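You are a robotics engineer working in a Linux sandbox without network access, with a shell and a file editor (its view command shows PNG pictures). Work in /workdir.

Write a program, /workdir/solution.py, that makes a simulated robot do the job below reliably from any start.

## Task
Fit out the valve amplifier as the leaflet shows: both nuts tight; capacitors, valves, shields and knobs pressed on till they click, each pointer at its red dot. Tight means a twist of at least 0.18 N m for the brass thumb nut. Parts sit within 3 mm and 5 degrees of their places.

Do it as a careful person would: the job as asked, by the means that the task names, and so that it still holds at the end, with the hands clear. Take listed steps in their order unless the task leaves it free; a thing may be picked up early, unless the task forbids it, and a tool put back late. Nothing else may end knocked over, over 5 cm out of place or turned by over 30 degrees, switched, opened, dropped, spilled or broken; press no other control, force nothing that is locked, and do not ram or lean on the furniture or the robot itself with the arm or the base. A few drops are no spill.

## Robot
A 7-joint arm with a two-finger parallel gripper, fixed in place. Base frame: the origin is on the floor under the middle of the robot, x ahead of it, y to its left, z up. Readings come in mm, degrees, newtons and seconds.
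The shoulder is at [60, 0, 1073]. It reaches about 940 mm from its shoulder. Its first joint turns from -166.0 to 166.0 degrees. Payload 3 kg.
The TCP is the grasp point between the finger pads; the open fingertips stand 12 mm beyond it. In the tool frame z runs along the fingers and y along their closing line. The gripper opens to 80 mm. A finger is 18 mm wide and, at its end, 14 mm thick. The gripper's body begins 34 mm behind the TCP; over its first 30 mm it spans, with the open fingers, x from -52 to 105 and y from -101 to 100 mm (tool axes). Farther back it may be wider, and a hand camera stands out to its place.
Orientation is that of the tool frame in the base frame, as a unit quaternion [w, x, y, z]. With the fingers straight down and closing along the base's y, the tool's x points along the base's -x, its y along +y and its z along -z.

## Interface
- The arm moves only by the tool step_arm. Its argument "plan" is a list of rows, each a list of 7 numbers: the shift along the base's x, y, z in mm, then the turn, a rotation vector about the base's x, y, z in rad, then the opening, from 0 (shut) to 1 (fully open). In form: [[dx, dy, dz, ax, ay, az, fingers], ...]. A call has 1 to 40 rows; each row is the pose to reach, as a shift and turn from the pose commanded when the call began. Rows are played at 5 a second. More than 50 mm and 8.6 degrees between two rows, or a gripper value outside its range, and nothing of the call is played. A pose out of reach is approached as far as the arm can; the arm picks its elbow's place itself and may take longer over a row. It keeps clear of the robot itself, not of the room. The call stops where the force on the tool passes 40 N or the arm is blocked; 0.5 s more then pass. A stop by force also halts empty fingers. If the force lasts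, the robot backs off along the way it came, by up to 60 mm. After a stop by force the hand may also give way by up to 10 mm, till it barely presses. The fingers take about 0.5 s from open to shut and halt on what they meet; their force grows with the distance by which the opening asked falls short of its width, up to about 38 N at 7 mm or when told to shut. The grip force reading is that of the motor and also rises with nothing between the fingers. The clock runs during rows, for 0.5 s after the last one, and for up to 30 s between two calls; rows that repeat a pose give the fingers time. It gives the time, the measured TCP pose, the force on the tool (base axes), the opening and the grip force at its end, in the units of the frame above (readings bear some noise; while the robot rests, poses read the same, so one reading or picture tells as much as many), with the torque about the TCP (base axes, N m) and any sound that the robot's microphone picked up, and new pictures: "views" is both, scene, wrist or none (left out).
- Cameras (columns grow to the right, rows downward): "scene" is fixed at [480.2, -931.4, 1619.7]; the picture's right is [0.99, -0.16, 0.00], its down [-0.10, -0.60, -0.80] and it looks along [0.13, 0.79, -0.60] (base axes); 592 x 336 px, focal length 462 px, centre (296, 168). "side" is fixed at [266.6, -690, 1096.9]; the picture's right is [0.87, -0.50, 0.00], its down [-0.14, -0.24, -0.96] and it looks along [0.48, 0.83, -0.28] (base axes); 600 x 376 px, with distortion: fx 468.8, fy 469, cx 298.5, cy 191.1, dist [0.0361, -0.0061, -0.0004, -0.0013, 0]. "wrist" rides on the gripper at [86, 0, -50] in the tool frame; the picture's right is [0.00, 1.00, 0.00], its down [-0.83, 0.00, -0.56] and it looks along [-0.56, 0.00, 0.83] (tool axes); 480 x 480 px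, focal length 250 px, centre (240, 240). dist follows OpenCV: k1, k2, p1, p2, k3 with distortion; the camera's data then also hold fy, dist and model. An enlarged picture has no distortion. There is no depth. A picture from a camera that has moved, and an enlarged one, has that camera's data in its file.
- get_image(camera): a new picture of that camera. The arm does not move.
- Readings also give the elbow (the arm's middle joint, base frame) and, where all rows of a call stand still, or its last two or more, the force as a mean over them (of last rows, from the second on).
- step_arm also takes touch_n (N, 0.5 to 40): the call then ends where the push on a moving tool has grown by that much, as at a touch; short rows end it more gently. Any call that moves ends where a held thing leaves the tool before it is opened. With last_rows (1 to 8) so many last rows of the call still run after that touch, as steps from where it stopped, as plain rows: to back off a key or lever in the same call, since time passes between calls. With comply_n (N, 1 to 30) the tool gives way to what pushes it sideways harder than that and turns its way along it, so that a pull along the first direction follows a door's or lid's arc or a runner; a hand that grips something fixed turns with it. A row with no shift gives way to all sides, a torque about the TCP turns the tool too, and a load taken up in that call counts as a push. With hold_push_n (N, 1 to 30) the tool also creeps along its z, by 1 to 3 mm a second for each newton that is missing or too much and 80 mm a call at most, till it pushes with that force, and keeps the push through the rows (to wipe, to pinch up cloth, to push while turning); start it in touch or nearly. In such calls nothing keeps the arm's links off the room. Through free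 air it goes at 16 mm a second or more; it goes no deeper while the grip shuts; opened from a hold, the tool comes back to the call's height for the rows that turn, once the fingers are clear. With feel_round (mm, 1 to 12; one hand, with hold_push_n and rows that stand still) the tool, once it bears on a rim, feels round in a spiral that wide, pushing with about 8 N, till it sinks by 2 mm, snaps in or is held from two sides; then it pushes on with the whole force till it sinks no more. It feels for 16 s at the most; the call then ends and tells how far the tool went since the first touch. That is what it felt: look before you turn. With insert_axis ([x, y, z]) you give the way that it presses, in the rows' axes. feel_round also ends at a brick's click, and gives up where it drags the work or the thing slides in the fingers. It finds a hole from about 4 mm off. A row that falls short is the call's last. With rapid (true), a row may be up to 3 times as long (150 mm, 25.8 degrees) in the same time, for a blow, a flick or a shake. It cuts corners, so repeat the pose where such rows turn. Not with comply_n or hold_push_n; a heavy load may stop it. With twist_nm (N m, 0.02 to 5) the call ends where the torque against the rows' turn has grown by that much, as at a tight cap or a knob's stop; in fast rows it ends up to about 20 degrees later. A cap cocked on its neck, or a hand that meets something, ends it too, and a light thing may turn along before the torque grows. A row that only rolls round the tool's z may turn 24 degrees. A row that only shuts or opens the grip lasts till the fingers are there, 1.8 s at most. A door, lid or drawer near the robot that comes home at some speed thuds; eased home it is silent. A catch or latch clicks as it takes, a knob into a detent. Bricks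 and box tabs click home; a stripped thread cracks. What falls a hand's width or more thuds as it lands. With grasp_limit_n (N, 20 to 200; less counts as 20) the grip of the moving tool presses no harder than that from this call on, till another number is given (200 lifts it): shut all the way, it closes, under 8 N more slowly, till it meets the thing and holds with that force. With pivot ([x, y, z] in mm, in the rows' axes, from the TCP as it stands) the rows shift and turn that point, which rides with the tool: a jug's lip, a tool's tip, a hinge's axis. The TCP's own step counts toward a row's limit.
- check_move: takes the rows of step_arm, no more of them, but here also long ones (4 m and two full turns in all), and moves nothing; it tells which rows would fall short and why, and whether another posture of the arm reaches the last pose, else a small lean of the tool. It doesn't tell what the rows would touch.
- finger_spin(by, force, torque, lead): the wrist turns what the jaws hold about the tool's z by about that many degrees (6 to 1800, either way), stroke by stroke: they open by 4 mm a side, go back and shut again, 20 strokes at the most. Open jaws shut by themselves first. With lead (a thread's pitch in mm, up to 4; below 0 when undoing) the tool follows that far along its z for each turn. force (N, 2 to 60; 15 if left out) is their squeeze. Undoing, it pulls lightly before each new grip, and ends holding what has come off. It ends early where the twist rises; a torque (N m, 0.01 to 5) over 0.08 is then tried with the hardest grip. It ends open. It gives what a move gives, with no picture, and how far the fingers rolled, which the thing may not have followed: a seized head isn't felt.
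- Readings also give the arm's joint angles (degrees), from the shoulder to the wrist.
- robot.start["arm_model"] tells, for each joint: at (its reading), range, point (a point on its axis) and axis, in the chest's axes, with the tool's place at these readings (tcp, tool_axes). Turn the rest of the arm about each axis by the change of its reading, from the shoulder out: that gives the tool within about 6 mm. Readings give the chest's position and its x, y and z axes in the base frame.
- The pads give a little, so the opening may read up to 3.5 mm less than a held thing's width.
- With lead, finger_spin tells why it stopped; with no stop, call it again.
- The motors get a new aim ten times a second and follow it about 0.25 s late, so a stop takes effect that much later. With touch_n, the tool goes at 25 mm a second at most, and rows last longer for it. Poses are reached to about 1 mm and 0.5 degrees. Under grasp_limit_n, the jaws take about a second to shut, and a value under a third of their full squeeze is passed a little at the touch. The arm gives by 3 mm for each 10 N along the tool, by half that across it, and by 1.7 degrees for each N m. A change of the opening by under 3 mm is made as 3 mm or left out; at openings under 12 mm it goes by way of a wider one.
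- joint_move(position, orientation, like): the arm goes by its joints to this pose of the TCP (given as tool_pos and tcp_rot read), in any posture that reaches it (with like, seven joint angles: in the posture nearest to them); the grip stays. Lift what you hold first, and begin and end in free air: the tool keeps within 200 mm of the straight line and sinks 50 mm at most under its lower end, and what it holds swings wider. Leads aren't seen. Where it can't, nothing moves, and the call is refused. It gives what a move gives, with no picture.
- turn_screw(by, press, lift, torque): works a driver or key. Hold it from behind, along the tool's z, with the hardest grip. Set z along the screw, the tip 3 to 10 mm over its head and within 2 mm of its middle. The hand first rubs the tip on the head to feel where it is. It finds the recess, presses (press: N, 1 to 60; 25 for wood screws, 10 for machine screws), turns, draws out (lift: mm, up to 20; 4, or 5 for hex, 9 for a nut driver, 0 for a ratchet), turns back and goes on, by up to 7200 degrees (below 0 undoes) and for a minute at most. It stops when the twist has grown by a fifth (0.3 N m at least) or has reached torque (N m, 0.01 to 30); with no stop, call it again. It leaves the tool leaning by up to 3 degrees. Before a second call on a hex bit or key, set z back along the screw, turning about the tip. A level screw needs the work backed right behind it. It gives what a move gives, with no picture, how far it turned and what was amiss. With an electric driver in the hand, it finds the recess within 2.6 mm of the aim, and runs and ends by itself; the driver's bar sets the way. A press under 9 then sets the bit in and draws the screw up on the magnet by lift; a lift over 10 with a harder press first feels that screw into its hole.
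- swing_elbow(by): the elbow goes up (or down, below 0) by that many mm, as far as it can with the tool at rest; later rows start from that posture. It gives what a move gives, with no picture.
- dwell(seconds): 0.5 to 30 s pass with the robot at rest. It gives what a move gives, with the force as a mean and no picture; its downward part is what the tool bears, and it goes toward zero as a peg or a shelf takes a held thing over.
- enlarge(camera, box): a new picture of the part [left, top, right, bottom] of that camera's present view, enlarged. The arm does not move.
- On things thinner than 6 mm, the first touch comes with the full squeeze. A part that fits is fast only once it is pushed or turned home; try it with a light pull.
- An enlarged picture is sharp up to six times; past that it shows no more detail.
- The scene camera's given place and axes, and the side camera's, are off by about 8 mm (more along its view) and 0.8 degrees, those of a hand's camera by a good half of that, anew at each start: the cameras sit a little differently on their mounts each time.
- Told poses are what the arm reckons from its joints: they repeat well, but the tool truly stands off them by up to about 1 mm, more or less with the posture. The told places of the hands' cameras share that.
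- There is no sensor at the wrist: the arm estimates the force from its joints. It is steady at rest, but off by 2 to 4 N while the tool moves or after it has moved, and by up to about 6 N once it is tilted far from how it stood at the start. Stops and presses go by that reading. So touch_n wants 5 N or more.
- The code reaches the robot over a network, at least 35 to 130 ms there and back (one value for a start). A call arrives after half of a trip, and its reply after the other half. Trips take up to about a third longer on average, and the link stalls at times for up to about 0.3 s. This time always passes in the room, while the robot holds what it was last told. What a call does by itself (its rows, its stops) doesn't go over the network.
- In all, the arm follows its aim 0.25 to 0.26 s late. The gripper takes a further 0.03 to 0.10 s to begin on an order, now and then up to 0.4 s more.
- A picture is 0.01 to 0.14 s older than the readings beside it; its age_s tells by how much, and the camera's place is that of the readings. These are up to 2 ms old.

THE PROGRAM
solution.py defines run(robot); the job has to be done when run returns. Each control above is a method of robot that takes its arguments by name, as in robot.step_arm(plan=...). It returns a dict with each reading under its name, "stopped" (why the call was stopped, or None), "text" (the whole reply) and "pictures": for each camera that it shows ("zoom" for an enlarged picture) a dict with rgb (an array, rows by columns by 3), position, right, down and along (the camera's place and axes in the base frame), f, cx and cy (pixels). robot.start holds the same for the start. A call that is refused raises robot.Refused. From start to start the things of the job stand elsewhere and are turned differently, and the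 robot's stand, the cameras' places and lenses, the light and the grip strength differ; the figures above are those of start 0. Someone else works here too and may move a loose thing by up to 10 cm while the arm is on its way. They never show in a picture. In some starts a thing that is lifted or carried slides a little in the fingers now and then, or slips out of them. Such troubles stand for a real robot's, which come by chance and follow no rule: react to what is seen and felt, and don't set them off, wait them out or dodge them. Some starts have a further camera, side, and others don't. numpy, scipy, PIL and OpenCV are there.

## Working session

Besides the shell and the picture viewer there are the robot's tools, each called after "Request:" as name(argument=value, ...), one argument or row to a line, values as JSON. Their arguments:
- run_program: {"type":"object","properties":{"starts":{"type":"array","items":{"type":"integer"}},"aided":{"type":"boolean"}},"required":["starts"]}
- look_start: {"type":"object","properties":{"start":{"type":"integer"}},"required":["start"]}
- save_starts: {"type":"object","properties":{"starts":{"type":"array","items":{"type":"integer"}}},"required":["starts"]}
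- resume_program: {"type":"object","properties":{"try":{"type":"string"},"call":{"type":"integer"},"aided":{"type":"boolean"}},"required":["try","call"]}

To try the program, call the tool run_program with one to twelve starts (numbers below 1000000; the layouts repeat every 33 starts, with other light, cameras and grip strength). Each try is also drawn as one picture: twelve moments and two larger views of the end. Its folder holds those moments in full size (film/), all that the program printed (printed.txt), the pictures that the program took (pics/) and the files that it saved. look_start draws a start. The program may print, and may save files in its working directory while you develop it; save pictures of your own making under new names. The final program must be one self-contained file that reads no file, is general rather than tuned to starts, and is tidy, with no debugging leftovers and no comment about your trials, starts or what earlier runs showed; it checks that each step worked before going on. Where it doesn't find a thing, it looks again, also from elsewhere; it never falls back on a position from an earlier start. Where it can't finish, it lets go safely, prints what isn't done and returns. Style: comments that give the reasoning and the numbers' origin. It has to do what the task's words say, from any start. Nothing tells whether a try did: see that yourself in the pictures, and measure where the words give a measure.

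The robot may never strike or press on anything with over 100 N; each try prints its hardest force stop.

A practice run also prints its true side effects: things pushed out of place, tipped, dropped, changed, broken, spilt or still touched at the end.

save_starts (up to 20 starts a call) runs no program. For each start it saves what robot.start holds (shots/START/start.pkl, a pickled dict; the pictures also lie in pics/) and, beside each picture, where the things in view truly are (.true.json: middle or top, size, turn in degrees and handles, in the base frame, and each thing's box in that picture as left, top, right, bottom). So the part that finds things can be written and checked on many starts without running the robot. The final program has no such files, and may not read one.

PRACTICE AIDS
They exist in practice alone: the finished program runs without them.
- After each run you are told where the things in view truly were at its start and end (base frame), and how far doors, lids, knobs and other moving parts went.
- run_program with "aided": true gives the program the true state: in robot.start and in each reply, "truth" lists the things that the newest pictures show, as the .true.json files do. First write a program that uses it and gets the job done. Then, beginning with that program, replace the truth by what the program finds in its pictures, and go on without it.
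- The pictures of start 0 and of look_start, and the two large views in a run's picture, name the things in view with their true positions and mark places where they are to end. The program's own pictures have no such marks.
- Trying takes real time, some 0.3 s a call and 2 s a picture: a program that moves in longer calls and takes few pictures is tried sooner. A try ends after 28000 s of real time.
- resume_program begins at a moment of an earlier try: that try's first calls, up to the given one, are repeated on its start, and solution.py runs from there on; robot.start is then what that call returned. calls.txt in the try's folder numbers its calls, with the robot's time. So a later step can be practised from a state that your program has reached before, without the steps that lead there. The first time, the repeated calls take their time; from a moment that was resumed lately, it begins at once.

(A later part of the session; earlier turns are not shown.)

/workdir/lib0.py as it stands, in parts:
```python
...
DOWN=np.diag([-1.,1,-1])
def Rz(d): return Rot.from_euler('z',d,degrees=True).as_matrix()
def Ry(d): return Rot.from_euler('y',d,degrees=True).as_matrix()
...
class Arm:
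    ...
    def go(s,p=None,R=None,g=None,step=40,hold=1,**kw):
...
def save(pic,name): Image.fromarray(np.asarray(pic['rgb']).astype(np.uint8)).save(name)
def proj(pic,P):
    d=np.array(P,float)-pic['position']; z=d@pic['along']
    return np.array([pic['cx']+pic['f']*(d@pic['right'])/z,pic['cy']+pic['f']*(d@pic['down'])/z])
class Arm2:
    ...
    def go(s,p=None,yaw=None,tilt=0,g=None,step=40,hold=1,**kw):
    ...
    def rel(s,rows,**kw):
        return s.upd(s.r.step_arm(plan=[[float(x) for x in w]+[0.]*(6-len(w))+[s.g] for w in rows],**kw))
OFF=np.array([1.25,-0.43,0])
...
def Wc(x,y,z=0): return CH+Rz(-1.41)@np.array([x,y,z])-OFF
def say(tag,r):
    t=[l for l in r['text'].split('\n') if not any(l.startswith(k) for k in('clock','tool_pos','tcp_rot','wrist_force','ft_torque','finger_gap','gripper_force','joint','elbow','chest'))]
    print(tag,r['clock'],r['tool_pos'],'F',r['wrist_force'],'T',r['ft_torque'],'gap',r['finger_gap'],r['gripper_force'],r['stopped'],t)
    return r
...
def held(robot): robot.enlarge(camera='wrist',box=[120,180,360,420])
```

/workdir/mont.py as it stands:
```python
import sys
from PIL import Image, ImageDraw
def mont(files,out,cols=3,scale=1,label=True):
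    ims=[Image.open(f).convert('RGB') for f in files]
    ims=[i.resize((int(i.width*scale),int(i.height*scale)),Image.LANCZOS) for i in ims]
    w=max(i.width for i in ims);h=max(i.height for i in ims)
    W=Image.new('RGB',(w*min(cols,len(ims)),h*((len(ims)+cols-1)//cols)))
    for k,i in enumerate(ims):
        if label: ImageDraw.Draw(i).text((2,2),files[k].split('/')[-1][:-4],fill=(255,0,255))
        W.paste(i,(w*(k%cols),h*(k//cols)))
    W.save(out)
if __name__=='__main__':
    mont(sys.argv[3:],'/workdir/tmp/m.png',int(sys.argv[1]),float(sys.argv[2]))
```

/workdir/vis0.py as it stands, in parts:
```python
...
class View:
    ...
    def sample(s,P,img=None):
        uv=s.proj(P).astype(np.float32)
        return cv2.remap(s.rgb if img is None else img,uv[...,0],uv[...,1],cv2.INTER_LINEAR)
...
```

View /workdir/tmp/m.png

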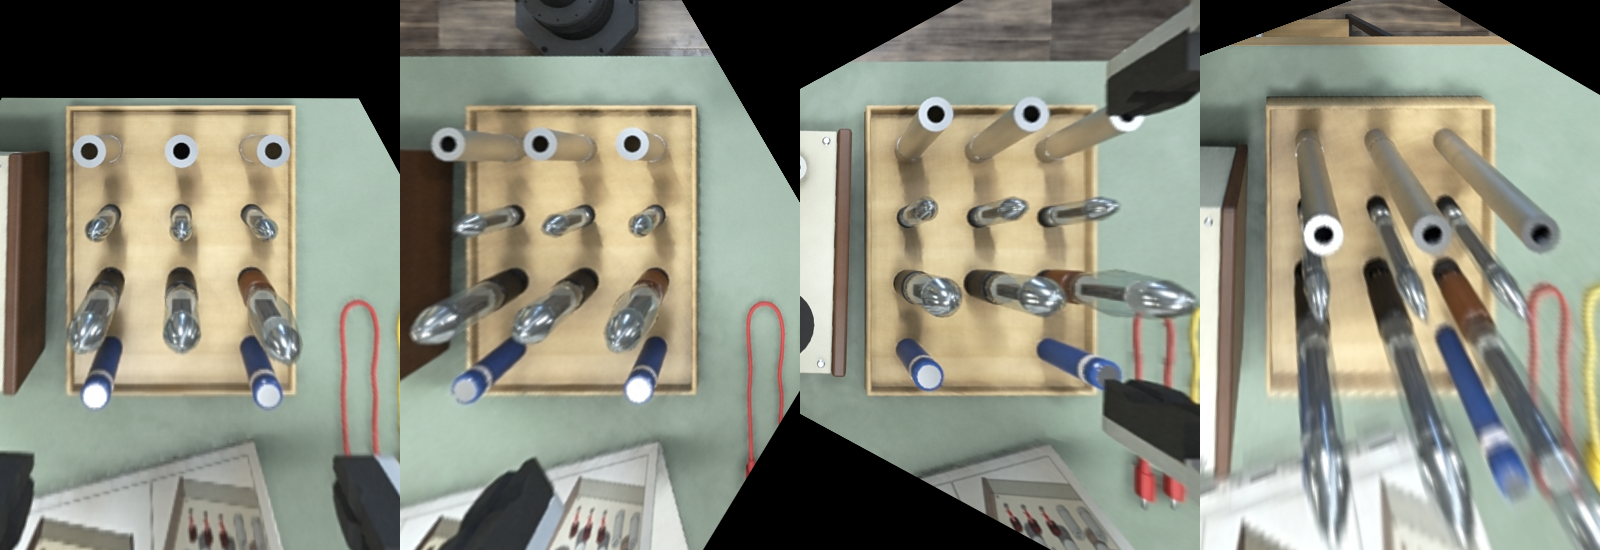

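```bash
cd /workdir; grep -v dict_keys runs/010_start0/printed.txt | cut -c1-150 | sed 's/would fall short: row 1 (row 1: the arm is stretched;//' | head -50; python3 mont.py 4 0.8 runs/010_start0/pics/0[0-9][1-9]_wrist.png
```

```text
[802, 502, 790] 0  short by 107.0 mm and 12.0 degrees; no clear posture reaches the last pose fro
[802, 502, 790] 5  short by 94.0 mm and 12.0 degrees; no clear posture reaches the last pose from
[802, 502, 790] 10  short by 78.0 mm and 10.0 degrees; no clear posture reaches the last pose fro
[802, 502, 790] 15  short by 61.0 mm and 8.0 degrees; no clear posture reaches the last pose from
[802, 502, 790] 20  short by 45.0 mm and 6.0 degrees; no clear posture reaches the last pose from
[802, 502, 790] 25  short by 30.0 mm and 4.0 degrees; no clear posture reaches the last pose from
[802, 502, 790] 30  short by 16.0 mm and 2.0 degrees; no clear posture reaches the last pose from
[802, 502, 790] 35  short by 6.0 mm and 1.0 degrees; no clear posture reaches the last pose from 
[802, 502, 790] 40 every row is in reach
[802, 502, 830] 0  short by 100.0 mm and 12.0 degrees; no clear posture reaches the last pose fro
[802, 502, 830] 5  short by 86.0 mm and 11.0 degrees; no clear posture reaches the last pose from
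[802, 502, 830] 10  short by 71.0 mm and 9.0 degrees; no clear posture reaches the last pose from
[802, 502, 830] 15  short by 55.0 mm and 7.0 degrees; no clear posture reaches the last pose from
[802, 502, 830] 20  short by 38.0 mm and 6.0 degrees; no clear posture reaches the last pose from
[802, 502, 830] 25  short by 22.0 mm and 3.0 degrees; no clear posture reaches the last pose from
[802, 502, 830] 30  short by 7.0 mm and 1.0 degrees; no clear posture reaches the last pose from 
[802, 502, 830] 35 every row is in reach
[752, 552, 790] 0  short by 97.0 mm and 13.0 degrees; no clear posture reaches the last pose from
[752, 552, 790] 5  short by 82.0 mm and 11.0 degrees; no clear posture reaches the last pose from
[752, 552, 790] 10  short by 66.0 mm and 10.0 degrees; no clear posture reaches the last pose fro
[752, 552, 790] 15  short by 48.0 mm and 7.0 degrees; no clear posture reaches the last pose from
[752, 552, 790] 20  short by 31.0 mm and 5.0 degrees; no clear posture reaches the last pose from
[752, 552, 790] 25  short by 15.0 mm and 2.0 degrees; no clear posture reaches the last pose from
[752, 552, 790] 30 every row is in reach
[757, 502, 790] 0  short by 67.0 mm and 9.0 degrees; no clear posture reaches the last pose from 
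[757, 502, 790] 5  short by 50.0 mm and 7.0 degrees; no clear posture reaches the last pose from 
[757, 502, 790] 10  short by 31.0 mm and 4.0 degrees; no clear posture reaches the last pose from
[757, 502, 790] 15  short by 13.0 mm and 2.0 degrees; no clear posture reaches the last pose from
[757, 502, 790] 20 every row is in reach
[734, 502, 810] 0  short by 43.0 mm and 7.0 degrees; no clear posture reaches the last pose from 
[734, 502, 810] 5  short by 24.0 mm and 4.0 degrees; no clear posture reaches the last pose from 
[734, 502, 810] 10  short by 3.0 mm and 0.0 degrees; no clear posture reaches the last pose from 
[734, 502, 810] 15 every row is in reach
[802, 358, 790] 0  short by 29.0 mm and 3.0 degrees; no clear posture reaches the last pose from 
[802, 358, 790] 5  short by 6.0 mm and 1.0 degrees; no clear posture reaches the last pose from h
[802, 358, 790] 10 every row is in reach
push 13.3 [539.3, 430.5, 763.1] F [-2.1, 1.4, 3.3] T [-0.15, -0.36, 0.14] gap 0.0 18.8 None []
push 14.5 [543.5, 431.0, 763.8] F [-2.2, 1.3, 4.1] T [-0.23, -0.32, 0.14] gap 0.0 18.6 None []
push 15.7 [545.2, 431.8, 763.9] F [-9.4, 0.4, 7.0] T [-0.11, -0.4, 0.11] gap 0.0 19.5 None []
push 16.9 [549.2, 431.6, 764.3] F [-8.8, 0.1, 7.1] T [0.11, -0.39, 0.09] gap 0.0 18.8 None []
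push 18.1 [553.2, 431.4, 764.2] F [-8.3, 0.6, 6.8] T [0.12, -0.49, 0.17] gap 0.0 18.8 None []
push 19.4 [557.1, 431.7, 763.8] F [-7.6, 1.4, 5.7] T [0.0, -0.4, 0.22] gap 0.0 18.7 None []
push 20.6 [561.1, 432.4, 763.8] F [-7.0, 1.4, 7.1] T [-0.16, -0.38, 0.17] gap 0.0 18.5 None []
push 21.8 [565.7, 430.7, 762.5] F [-5.4, -0.5, 3.8] T [0.11, 0.04, 0.19] gap 0.0 18.6 None []
```

View /workdir/tmp/m.png

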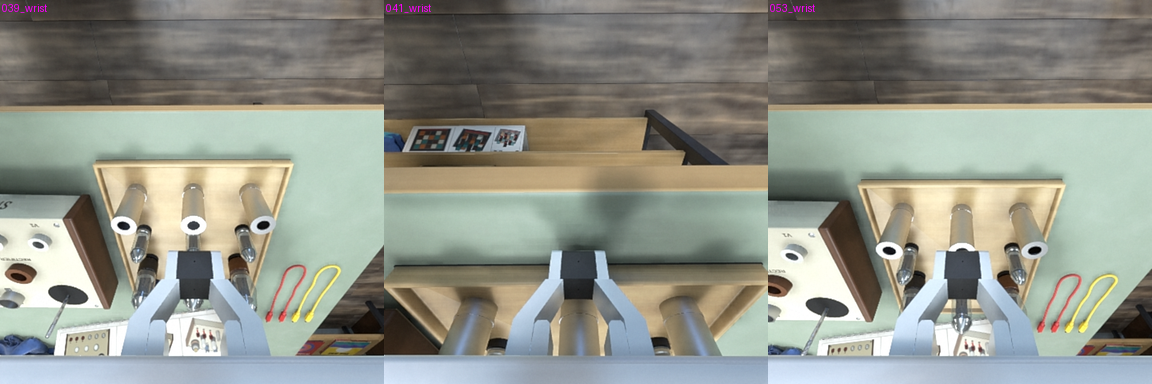

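```bash
cd /workdir; cat > solution.py <<'E'
exec(open('/workdir/lib0.py').read())
import pickle
def run(robot):
    a=Arm2(robot); side=robot.start['pictures']['side']; log=[]
    P=np.array([600,-115,1050.])
    for yaw,g in ((-30,0),(60,0),(60,.5),(-120,1)):
        a.go(P,yaw,g=g,hold=3)
        u=proj(side,P+[0,0,40]); w=95
        z=robot.enlarge(camera='side',box=[int(u[0]-w),max(0,int(u[1]-w*.627)),int(u[0]+w),max(0,int(u[1]-w*.627))+int(2*w*.627)])
        log.append((a.p,a.R,z['pictures']['zoom']))
    pickle.dump(log,open('h.pkl','wb'))
E
```

```text
(no output)
```

Request:
run_program(
  starts=[0],
  aided=true,
)

```text
start 0: the program ran to its end; ended at 15 s after 8 calls; force stops 0; side effects: none; picture: runs/011_start0/film.png
truly, at the start (base frame, mm): amplifier chassis middle [698.0, 122.0, 794.0], turned -92.0 degrees; ring transformer middle [799.0, -148.0, 763.0], turned -91.0 degrees; clamp disc middle [719.0, -147.0, 749.0], turned -91.0 degrees; ring transformer middle [798.0, -252.0, 763.0], turned -91.0 degrees; clamp disc middle [718.0, -251.0, 749.0], turned -91.0 degrees; small valve middle [666.0, 502.0, 773.0], turned -90.0 degrees; valve shield middle [598.0, 502.0, 776.0], turned -90.0 degrees; small valve middle [666.0, 430.0, 773.0], turned -90.0 degrees; valve shield middle [598.0, 430.0, 776.0], turned -90.0 degrees; small valve middle [666.0, 358.0, 773.0], turned -90.0 degrees; valve shield middle [598.0, 358.0, 776.0], turned -90.0 degrees; rectifier valve middle [734.0, 502.0, 791.0], turned -90.0 degrees; power valve middle [734.0, 430.0, 786.0], turned -90.0 degrees; power valve middle [734.0, 358.0, 786.0], turned -90.0 degrees; can capacitor middle [802.0, 502.0, 770.0], turned -90.0 degrees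; can capacitor middle [802.0, 358.0, 770.0], turned -90.0 degrees
truly, at the end (base frame, mm): amplifier chassis middle [698.0, 122.0, 794.0], turned -92.0 degrees; ring transformer middle [799.0, -148.0, 763.0], turned -91.0 degrees; clamp disc middle [719.0, -147.0, 749.0], turned -91.0 degrees; ring transformer middle [798.0, -252.0, 763.0], turned -91.0 degrees; clamp disc middle [718.0, -251.0, 749.0], turned -91.0 degrees; small valve middle [666.0, 502.0, 773.0], turned -90.0 degrees; valve shield middle [598.0, 502.0, 776.0], turned -90.0 degrees; small valve middle [666.0, 430.0, 773.0], turned -90.0 degrees; valve shield middle [598.0, 430.0, 776.0], turned -90.0 degrees; small valve middle [666.0, 358.0, 773.0], turned -90.0 degrees; valve shield middle [598.0, 358.0, 776.0], turned -90.0 degrees; rectifier valve middle [734.0, 502.0, 791.0], turned -90.0 degrees; power valve middle [734.0, 430.0, 786.0], turned -90.0 degrees; power valve middle [734.0, 358.0, 786.0], turned -90.0 degrees; can capacitor middle [802.0, 502.0, 770.0], turned -90.0 degrees; can capacitor middle [802.0, 358.0, 770.0], turned -90.0 degrees
```

```bash
cd /workdir; cat > tmp/a.py <<'E'
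exec(open('/workdir/vis0.py').read())
L=pickle.load(open('runs/011_start0/h.pkl','rb'))
ims=[]
for k,(p,R,pic) in enumerate(L):
    v=View(pic); res=0.28
    Z,T=np.meshgrid(np.arange(-120,25,res),np.arange(-120,120,res),indexing='ij')
    ax=R[:,0] if k==0 else R[:,1]
    I=v.sample(p+T[...,None]*ax+Z[...,None]*R[:,2]).copy()
    for z in range(-120,25,10):
        y=int((z+120)/res); cv2.line(I,(0,y),(2000,y),(255,0,0) if z%50==0 else (0,200,255),1) if z%20==0 else 0; cv2.putText(I,str(z),(2,y+4),0,.4,(255,255,0))
    for x in range(-120,121,20):
        y=int((x+120)/res); cv2.line(I,(y,0),(y,2000),(0,200,255),1); cv2.putText(I,str(x),(y+2,12),0,.4,(255,255,0))
    ims.append(I)
Image.fromarray(np.vstack([np.hstack(ims[:2]),np.hstack(ims[2:])])).save('tmp/m.png')
E
python3 tmp/a.py
```

```text
(no output)
```

View /workdir/tmp/m.png

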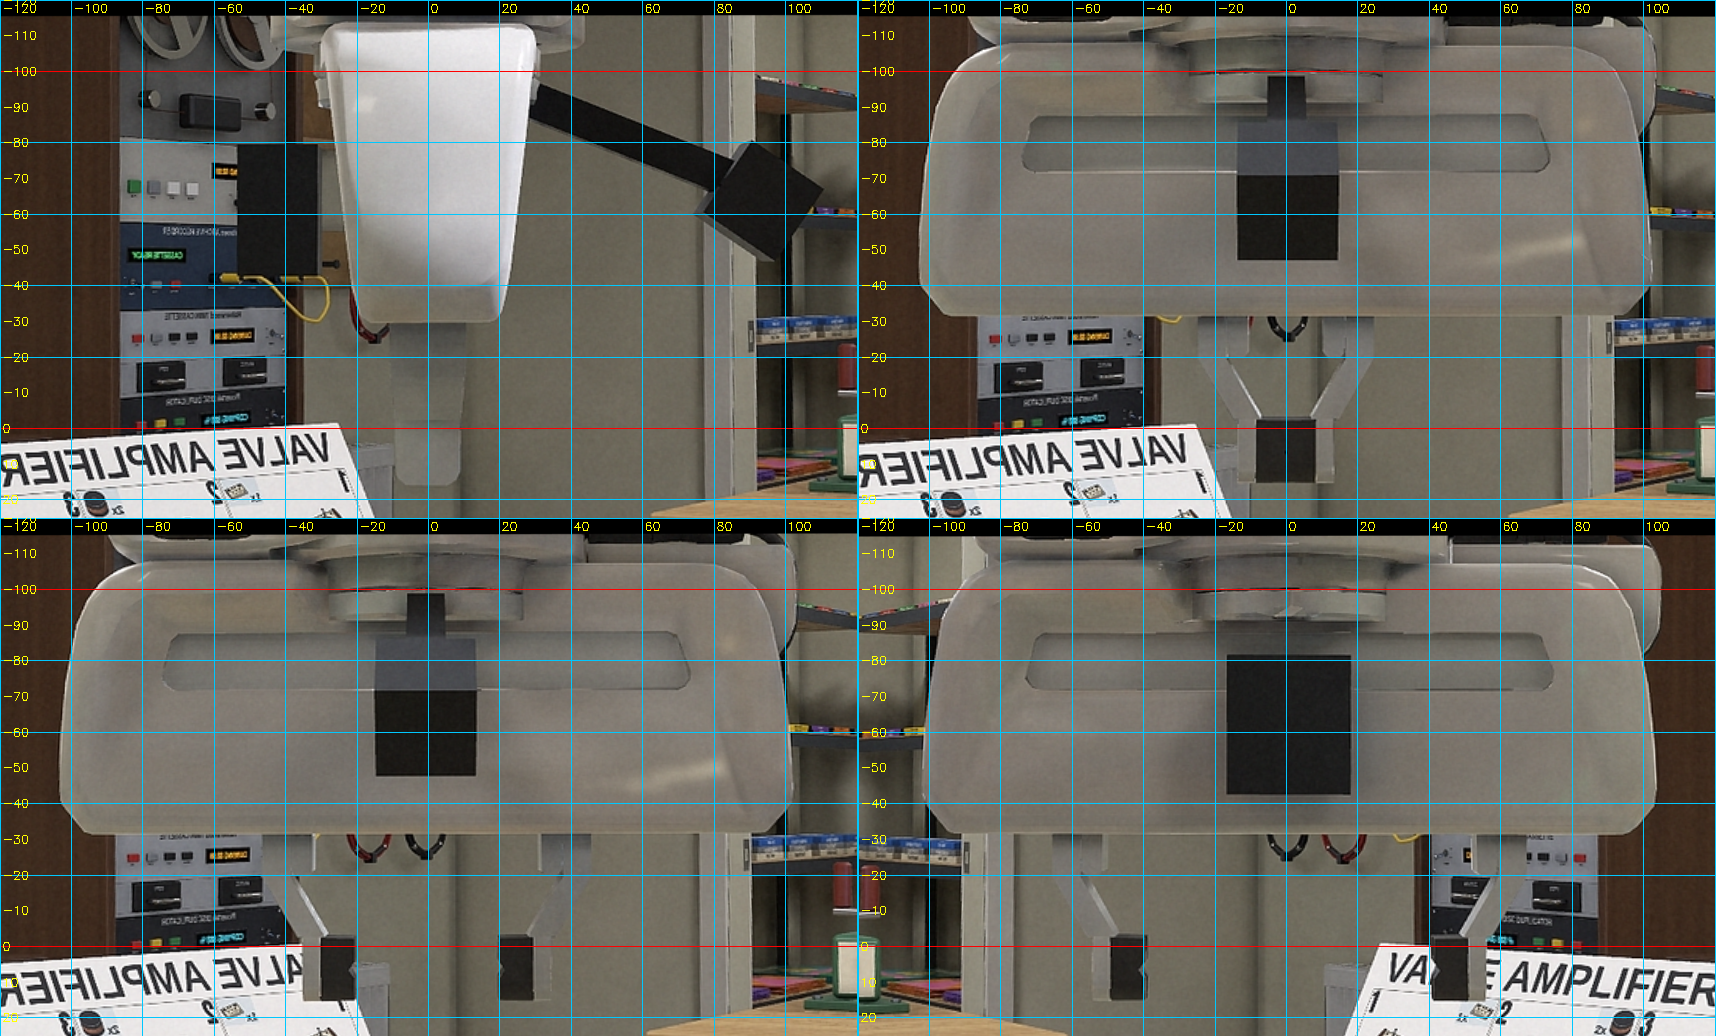

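```bash
cd /workdir; cat > solution.py <<'E'
exec(open('/workdir/lib0.py').read())
def near(robot,name,P):
    T=[t for t in robot.get_image(camera='scene')['truth'] if t['name']==name]
    t=min(T,key=lambda t:np.hypot(*(np.array(t['centre'][:2])-P))); print(t)
    return np.array(t['centre'][:2])+[-1.2,1.0]
def tpick(a,xy,z,d,yaw,tilt,hi=950):
    R=Rz(yaw)@Ry(tilt)@DOWN
    P=np.r_[xy,z]-3*R[:,2]
    a.go([a.p[0],a.p[1],max(a.p[2],hi)],a.yaw,a.tilt)
    a.go([650,P[1]*.8,hi],yaw,tilt,g=min(1,(d+14)/80)); a.tilt=tilt
    a.go([P[0],P[1],hi],yaw,tilt)
    a.go(P+[0,0,40],yaw,tilt); a.go(P+[0,0,15],yaw,tilt,step=10)
    say('down',a.go(P,yaw,tilt,step=5,touch_n=8)); held(a.r)
    a.g=0; say('grip',a.rel([[0,0,0]]*2)); held(a.r)
    say('lift',a.rel([[0,0,5],[0,0,15],[0,0,40],[0,0,70]]))
    a.go([P[0],P[1],hi],yaw,tilt); held(a.r)
def tpress(a,robot,T,free,yaw,tilt,name,F=25,feel=None):
    R=Rz(yaw)@Ry(tilt)@DOWN; T=T-3*R[:,2]
    a.go([T[0],T[1],950],yaw,tilt); a.go(T+[0,0,free+12],yaw,tilt,step=15); say('above',a.go(T+[0,0,free+3],yaw,tilt,step=4)); held(robot)
    if name: near(robot,name,T[:2])
    say('ins',a.go(T+[0,0,-4],yaw,tilt,step=2,touch_n=6)); print('   rest',a.p[2]-T[2])
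    kw=dict(feel_round=feel) if feel else {}
    say('push',a.rel([[0,0,0]]*8,hold_push_n=F,insert_axis=[0,0,-1],**kw)); print('   rest',a.p[2]-T[2])
    held(robot)
    say('  back',a.rel([[0,0,a.last['wrist_force'][2]*0.4]]*2))
    a.g=(a.last['finger_gap']+14)/80; say('open',a.rel([[0,0,0]]*2))
    a.go(a.p+[0,0,30],yaw,tilt,step=10)
    if name: near(robot,name,T[:2])
def run(robot):
    a=Arm2(robot); a.tilt=0
    a.go([560,431,900],0,-28,g=58/80); a.tilt=-28
    a.go([574,431,800],0,-28)
    say('hook',a.go([574,431,762],0,-28,step=5,touch_n=6,views='wrist'))
    robot.enlarge(camera='side',box=[150,150,250,213])
    for k in range(3): say('pull',a.go(np.r_[a.p[0]-28,431,762],0,-28,step=4,touch_n=20))
    a.go(a.p+[3,0,3],0,-28);a.go(a.p+[0,0,40],0,-28,step=10,views='wrist')
    c=near(robot,'can capacitor',[727,502]); az=np.degrees(np.arctan2(c[1],c[0]-60))
    tpick(a,c,795-8,25,az+180-30,17)
    tpress(a,robot,Wc(62,-30,42),12,0,17,'can capacitor')
    c=near(robot,'rectifier valve',[660,502])
    tpick(a,c,745+56,36,0,0)
    tpress(a,robot,Wc(-4,75,3+56),8,0,0,'rectifier valve',feel=2)
    c=near(robot,'power valve',[660,430])
    tpick(a,c,745+60,29,0,-15)
    tpress(a,robot,Wc(-4,0,3+60),8,0,-15,'power valve')
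    tpick(a,np.array([599.78,-196.29])-OFF[:2],765-2,24,0,0)
    tpress(a,robot,Wc(-66,-131,3+18),15,18,0,None)
    a.go(a.p+[0,0,30],views='wrist'); held(robot)
    a.go(a.p+[0,0,100])
E
```

```text
(no output)
```

Request:
run_program(
  starts=[0],
  aided=true,
)

```text
start 0: the program ran to its end; ended at 148 s after 109 calls; force stops 0; side effects: none; picture: runs/012_start0/film.png
truly, at the start (base frame, mm): amplifier chassis middle [698.0, 122.0, 794.0], turned -92.0 degrees; ring transformer middle [799.0, -148.0, 763.0], turned -91.0 degrees; clamp disc middle [719.0, -147.0, 749.0], turned -91.0 degrees; ring transformer middle [798.0, -252.0, 763.0], turned -91.0 degrees; clamp disc middle [718.0, -251.0, 749.0], turned -91.0 degrees; small valve middle [666.0, 502.0, 773.0], turned -90.0 degrees; valve shield middle [598.0, 502.0, 776.0], turned -90.0 degrees; small valve middle [666.0, 430.0, 773.0], turned -90.0 degrees; valve shield middle [598.0, 430.0, 776.0], turned -90.0 degrees; small valve middle [666.0, 358.0, 773.0], turned -90.0 degrees; valve shield middle [598.0, 358.0, 776.0], turned -90.0 degrees; rectifier valve middle [734.0, 502.0, 791.0], turned -90.0 degrees; power valve middle [734.0, 430.0, 786.0], turned -90.0 degrees; power valve middle [734.0, 358.0, 786.0], turned -90.0 degrees; can capacitor middle [802.0, 502.0, 770.0], turned -90.0 degrees; can capacitor middle [802.0, 358.0, 770.0], turned -90.0 degrees
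truly, at the end (base frame, mm): amplifier chassis middle [698.0, 122.0, 794.0], turned -92.0 degrees; ring transformer middle [799.0, -148.0, 763.0], turned -91.0 degrees; clamp disc middle [719.0, -147.0, 749.0], turned -91.0 degrees; ring transformer middle [798.0, -252.0, 763.0], turned -91.0 degrees; clamp disc middle [718.0, -251.0, 749.0], turned -91.0 degrees; small valve middle [598.0, 501.0, 773.0], turned -91.0 degrees; valve shield middle [530.0, 502.0, 776.0], turned -91.0 degrees; small valve middle [597.0, 429.0, 773.0], turned -90.0 degrees; valve shield middle [530.0, 429.0, 776.0], turned -90.0 degrees; small valve middle [598.0, 357.0, 773.0], turned -90.0 degrees; valve shield middle [530.0, 357.0, 776.0], turned -90.0 degrees; rectifier valve middle [696.0, 197.0, 840.0], turned -90.0 degrees; power valve middle [694.0, 122.0, 835.0], turned -90.0 degrees; power valve middle [666.0, 357.0, 786.0], turned -90.0 degrees; can capacitor middle [735.0, 500.0, 770.0], turned -91.0 degrees; can capacitor middle [734.0, 358.0, 770.0], turned -90.0 degrees
.5 [662.7, 429.8, 877.8] F [0.4, -0.4, 1.7] T [0.24, 0.06, 0.2] gap 29.0 38.2 None []
above 107.7 [692.2, 124.0, 868.4] F [-0.5, -0.5, 1.3] T [0.23, 0.1, -0.02] gap 29.0 38.4 None []
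{'name': 'power valve', 'centre': [694.0, 123.0, 847.0], 'size': [31.0, 31.0, 83.0], 'yaw': -90.0, 'tilt': 0, 'foot_top_z': [806.0, 889.0]}
ins 110.0 [692.3, 124.6, 862.7] F [0.1, 0.4, 3.4] T [0.16, 0.18, 0.02] gap 29.0 37.5 stopped in row 7: the force on the tool changed by as much as was asked; the commanded pose now lies on the row's line, as far along as the tool got ["stopped in row 7: the force on the tool changed by as much as was asked; the commanded pose now lies on the row's line, as far along as the tool got"]
   rest 4.752222521132921
push 112.2 [692.9, 124.1, 855.2] F [-7.6, -1.8, 24.1] T [0.08, -0.03, 0.14] gap 29.0 38.3 None ['mean force: [-5.71, -1.31, 18.54]', 'heard: snap']
   rest -2.7477774788670786
  back 113.3 [692.8, 123.9, 855.2] F [-1.3, -0.7, 7.7] T [0.13, -0.25, 0.16] gap 29.0 38.0 None []
open 115.0 [692.7, 123.9, 855.1] F [-1.4, -0.2, 0.7] T [0.14, -0.1, 0.14] gap 42.9 0.0 None ['mean force: [-1.38, -0.23, 0.79]']
{'name': 'power valve', 'centre': [694.0, 122.0, 835.0], 'size': [31.0, 31.0, 83.0], 'yaw': -90.0, 'tilt': 1, 'foot_top_z': [793.0, 877.0]}
down 126.1 [598.3, -195.5, 765.6] F [0.6, -0.2, 1.1] T [0.2, 0.13, 0.23] gap 38.0 0.1 None []
grip 127.4 [598.2, -195.5, 765.6] F [0.6, -0.3, 1.3] T [0.19, 0.1, 0.21] gap 22.6 38.1 None ['mean force: [0.72, -0.26, 1.19]']
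lift 128.9 [597.6, -195.0, 836.1] F [0.1, -0.6, 0.2] T [0.18, 0.02, 0.19] gap 22.6 38.1 None []
above 136.1 [627.4, -5.7, 834.0] F [1.1, 2.0, 1.5] T [-0.06, 0.16, 0.21] gap 22.6 38.0 None []
ins 138.9 [627.7, -5.6, 818.0] F [1.2, 1.2, 1.3] T [0.03, 0.12, 0.24] gap 22.6 37.9 stopped in row 10: the force on the tool changed by as much as was asked; the commanded pose now lies on the row's line, as far along as the tool got ["stopped in row 10: the force on the tool changed by as much as was asked; the commanded pose now lies on the row's line, as far along as the tool got"]
   rest 1.9500000000000455
push 141.1 [627.4, -6.0, 816.5] F [-9.4, 0.2, 23.6] T [0.22, 0.07, 0.26] gap 22.6 38.5 None ['mean force: [-8.85, 0.54, 21.99]', 'heard: snap']
   rest 0.4500000000000455
  back 142.3 [627.4, -6.0, 816.5] F [-1.1, -0.1, 4.0] T [0.17, -0.02, 0.25] gap 22.6 38.0 None []
open 143.5 [627.6, -5.9, 815.6] F [0.3, 0.3, 1.7] T [0.06, 0.03, 0.32] gap 36.5 0.0 None ['mean force: [0.05, 0.24, 2.1]']
```

```bash
cd /workdir; cat > pr.sh <<'E'
sed -e "s/'mean force: [^']*',\? \?//" -e 's/stopped in row \([0-9]*\): the force on the tool changed.*/TOUCH/' -e "s/'size': [^]]*\], //" -e "s/, 'box.*//" runs/$1/printed.txt | cut -c1-330
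E
sh pr.sh 012_start0;  python3 mont.py 7 0.55 $(ls runs/012_start0/pics/*.png | grep -v -e scene -e 000_)
```

```text
hook 6.1 [574.2, 430.7, 762.1] F [-0.2, 0.1, 0.8] T [0.12, 0.03, 0.18] gap 58.0 0.2 None []
pull 8.6 [548.0, 430.9, 764.5] F [3.6, -1.6, 5.1] T [0.25, 0.02, 0.18] gap 58.0 0.1 None []
pull 11.0 [522.5, 431.9, 765.5] F [11.4, 0.1, 10.9] T [0.37, 0.12, -0.03] gap 58.0 0.2 None []
pull 13.4 [498.0, 431.5, 765.7] F [16.1, 0.8, 18.4] T [0.5, -0.04, -0.01] gap 58.0 0.0 None []
{'name': 'can capacitor', 'centre': [735.0, 500.0, 770.0], 'yaw': -91.0, 'tilt': 0, 'foot_top_z': [745.0, 795.0]}
down 30.0 [732.9, 501.0, 807.8] F [0.8, 0.1, 3.2] T [0.13, 0.12, 0.1] gap 38.9 0.0 TOUCH
grip 31.4 [732.7, 501.8, 809.4] F [0.3, 1.7, 5.2] T [0.04, 0.11, 0.16] gap 0.0 29.3 None []
lift 33.1 [733.4, 500.9, 877.2] F [0.3, 0.9, 1.2] T [-0.02, 0.2, 0.04] gap 0.0 28.9 None []
above 43.5 [759.2, 92.2, 852.2] F [-0.2, 0.9, 0.1] T [0.1, 0.14, 0.22] gap 0.0 29.3 None []
{'name': 'can capacitor', 'centre': [734.0, 358.0, 770.0], 'yaw': -90.0, 'tilt': 0, 'foot_top_z': [745.0, 795.0]}
ins 46.6 [758.8, 91.9, 832.6] F [0.1, 0.0, 0.6] T [0.09, 0.09, 0.25] gap 0.0 29.2 None []
   rest -4.318914267888999
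push 48.8 [759.5, 91.8, 818.2] F [-10.9, -2.2, 25.1] T [0.39, -0.03, 0.24] gap 0.0 29.5 None []
   rest -18.718914267888977
  back 49.9 [759.5, 91.8, 818.3] F [-0.3, -0.7, 5.9] T [0.32, -0.05, 0.22] gap 0.0 29.4 None []
open 51.5 [759.5, 91.8, 818.3] F [-0.8, -0.3, 1.2] T [0.27, 0.03, 0.23] gap 13.9 0.0 None []
{'name': 'can capacitor', 'centre': [734.0, 358.0, 770.0], 'yaw': -90.0, 'tilt': 0, 'foot_top_z': [745.0, 795.0]}
{'name': 'rectifier valve', 'centre': [666.0, 501.0, 791.0], 'yaw': -91.0, 'tilt': 0, 'foot_top_z': [745.0, 838.0]}
down 63.0 [664.6, 501.9, 804.5] F [-0.7, -0.1, 0.2] T [0.23, -0.16, 0.17] gap 49.9 0.1 None []
grip 64.3 [664.6, 501.9, 804.6] F [-0.8, -0.1, 0.3] T [0.24, -0.14, 0.18] gap 35.1 38.2 None []
lift 65.9 [664.2, 501.9, 874.1] F [-0.5, -0.9, -0.4] T [0.24, 0.01, 0.13] gap 35.1 37.7 None []
above 73.1 [695.0, 198.8, 865.3] F [-0.6, 0.7, 1.3] T [0.0, 0.03, 0.23] gap 35.1 37.6 None []
{'name': 'rectifier valve', 'centre': [697.0, 198.0, 852.0], 'yaw': -91.0, 'tilt': 1, 'foot_top_z': [806.0, 899.0]}
ins 75.3 [695.3, 199.3, 859.9] F [-0.6, -0.2, 2.5] T [0.13, -0.01, 0.12] gap 35.1 38.2 TOUCH
   rest 5.850000000000023
push 84.7 [694.6, 198.6, 852.3] F [0.7, 0.2, 2.0] T [0.2, 0.2, 0.23] gap 35.1 38.0 stopped in row 8: it sank and bears again, or is held from two sides; the commanded pose is now the measured one ['the tool went since the first touch: [-0.4, -0.5, -7.2]', 'heard: snap', 'stopped in row 8: it sank and bears again, or is held from
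   rest -1.75
  back 85.8 [694.8, 198.6, 852.3] F [-1.6, 0.5, -0.8] T [0.22, 0.26, 0.25] gap 35.1 38.1 None []
open 87.0 [695.0, 198.3, 853.4] F [0.0, 0.6, 0.0] T [0.07, 0.02, 0.04] gap 49.0 0.0 None []
{'name': 'rectifier valve', 'centre': [696.0, 197.0, 840.0], 'yaw': -90.0, 'tilt': 0, 'foot_top_z': [793.0, 886.0]}
{'name': 'power valve', 'centre': [665.0, 429.0, 786.0], 'yaw': -90.0, 'tilt': 0, 'foot_top_z': [745.0, 828.0]}
down 97.5 [662.4, 429.9, 807.6] F [-0.8, 0.6, -0.3] T [0.12, -0.05, 0.07] gap 43.2 0.0 None []
grip 98.8 [662.4, 430.0, 807.7] F [-0.8, 0.5, 0.2] T [0.1, -0.02, 0.07] gap 29.0 37.4 None []
lift 100.5 [662.7, 429.8, 877.8] F [0.4, -0.4, 1.7] T [0.24, 0.06, 0.2] gap 29.0 38.2 None []
above 107.7 [692.2, 124.0, 868.4] F [-0.5, -0.5, 1.3] T [0.23, 0.1, -0.02] gap 29.0 38.4 None []
{'name': 'power valve', 'centre': [694.0, 123.0, 847.0], 'yaw': -90.0, 'tilt': 0, 'foot_top_z': [806.0, 889.0]}
ins 110.0 [692.3, 124.6, 862.7] F [0.1, 0.4, 3.4] T [0.16, 0.18, 0.02] gap 29.0 37.5 TOUCH
   rest 4.752222521132921
push 112.2 [692.9, 124.1, 855.2] F [-7.6, -1.8, 24.1] T [0.08, -0.03, 0.14] gap 29.0 38.3 None ['heard: snap']
   rest -2.7477774788670786
  back 113.3 [692.8, 123.9, 855.2] F [-1.3, -0.7, 7.7] T [0.13, -0.25, 0.16] gap 29.0 38.0 None []
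open 115.0 [692.7, 123.9, 855.1] F [-1.4, -0.2, 0.7] T [0.14, -0.1, 0.14] gap 42.9 0.0 None []
{'name': 'power valve', 'centre': [694.0, 122.0, 835.0], 'yaw': -90.0, 'tilt': 1, 'foot_top_z': [793.0, 877.0]}
down 126.1 [598.3, -195.5, 765.6] F [0.6, -0.2, 1.1] T [0.2, 0.13, 0.23] gap 38.0 0.1 None []
grip 127.4 [598.2, -195.5, 765.6] F [0.6, -0.3, 1.3] T [0.19, 0.1, 0.21] gap 22.6 38.1 None []
lift 128.9 [597.6, -195.0, 836.1] F [0.1, -0.6, 0.2] T [0.18, 0.02, 0.19] gap 22.6 38.1 None []
above 136.1 [627.4, -5.7, 834.0] F [1.1, 2.0, 1.5] T [-0.06, 0.16, 0.21] gap 22.6 38.0 None []
ins 138.9 [627.7, -5.6, 818.0] F [1.2, 1.2, 1.3] T [0.03, 0.12, 0.24] gap 22.6 37.9 TOUCH
   rest 1.9500000000000455
push 141.1 [627.4, -6.0, 816.5] F [-9.4, 0.2, 23.6] T [0.22, 0.07, 0.26] gap 22.6 38.5 None ['heard: snap']
   rest 0.4500000000000455
  back 142.3 [627.4, -6.0, 816.5] F [-1.1, -0.1, 4.0] T [0.17, -0.02, 0.25] gap 22.6 38.0 None []
open 143.5 [627.6, -5.9, 815.6] F [0.3, 0.3, 1.7] T [0.06, 0.03, 0.32] gap 36.5 0.0 None []
```

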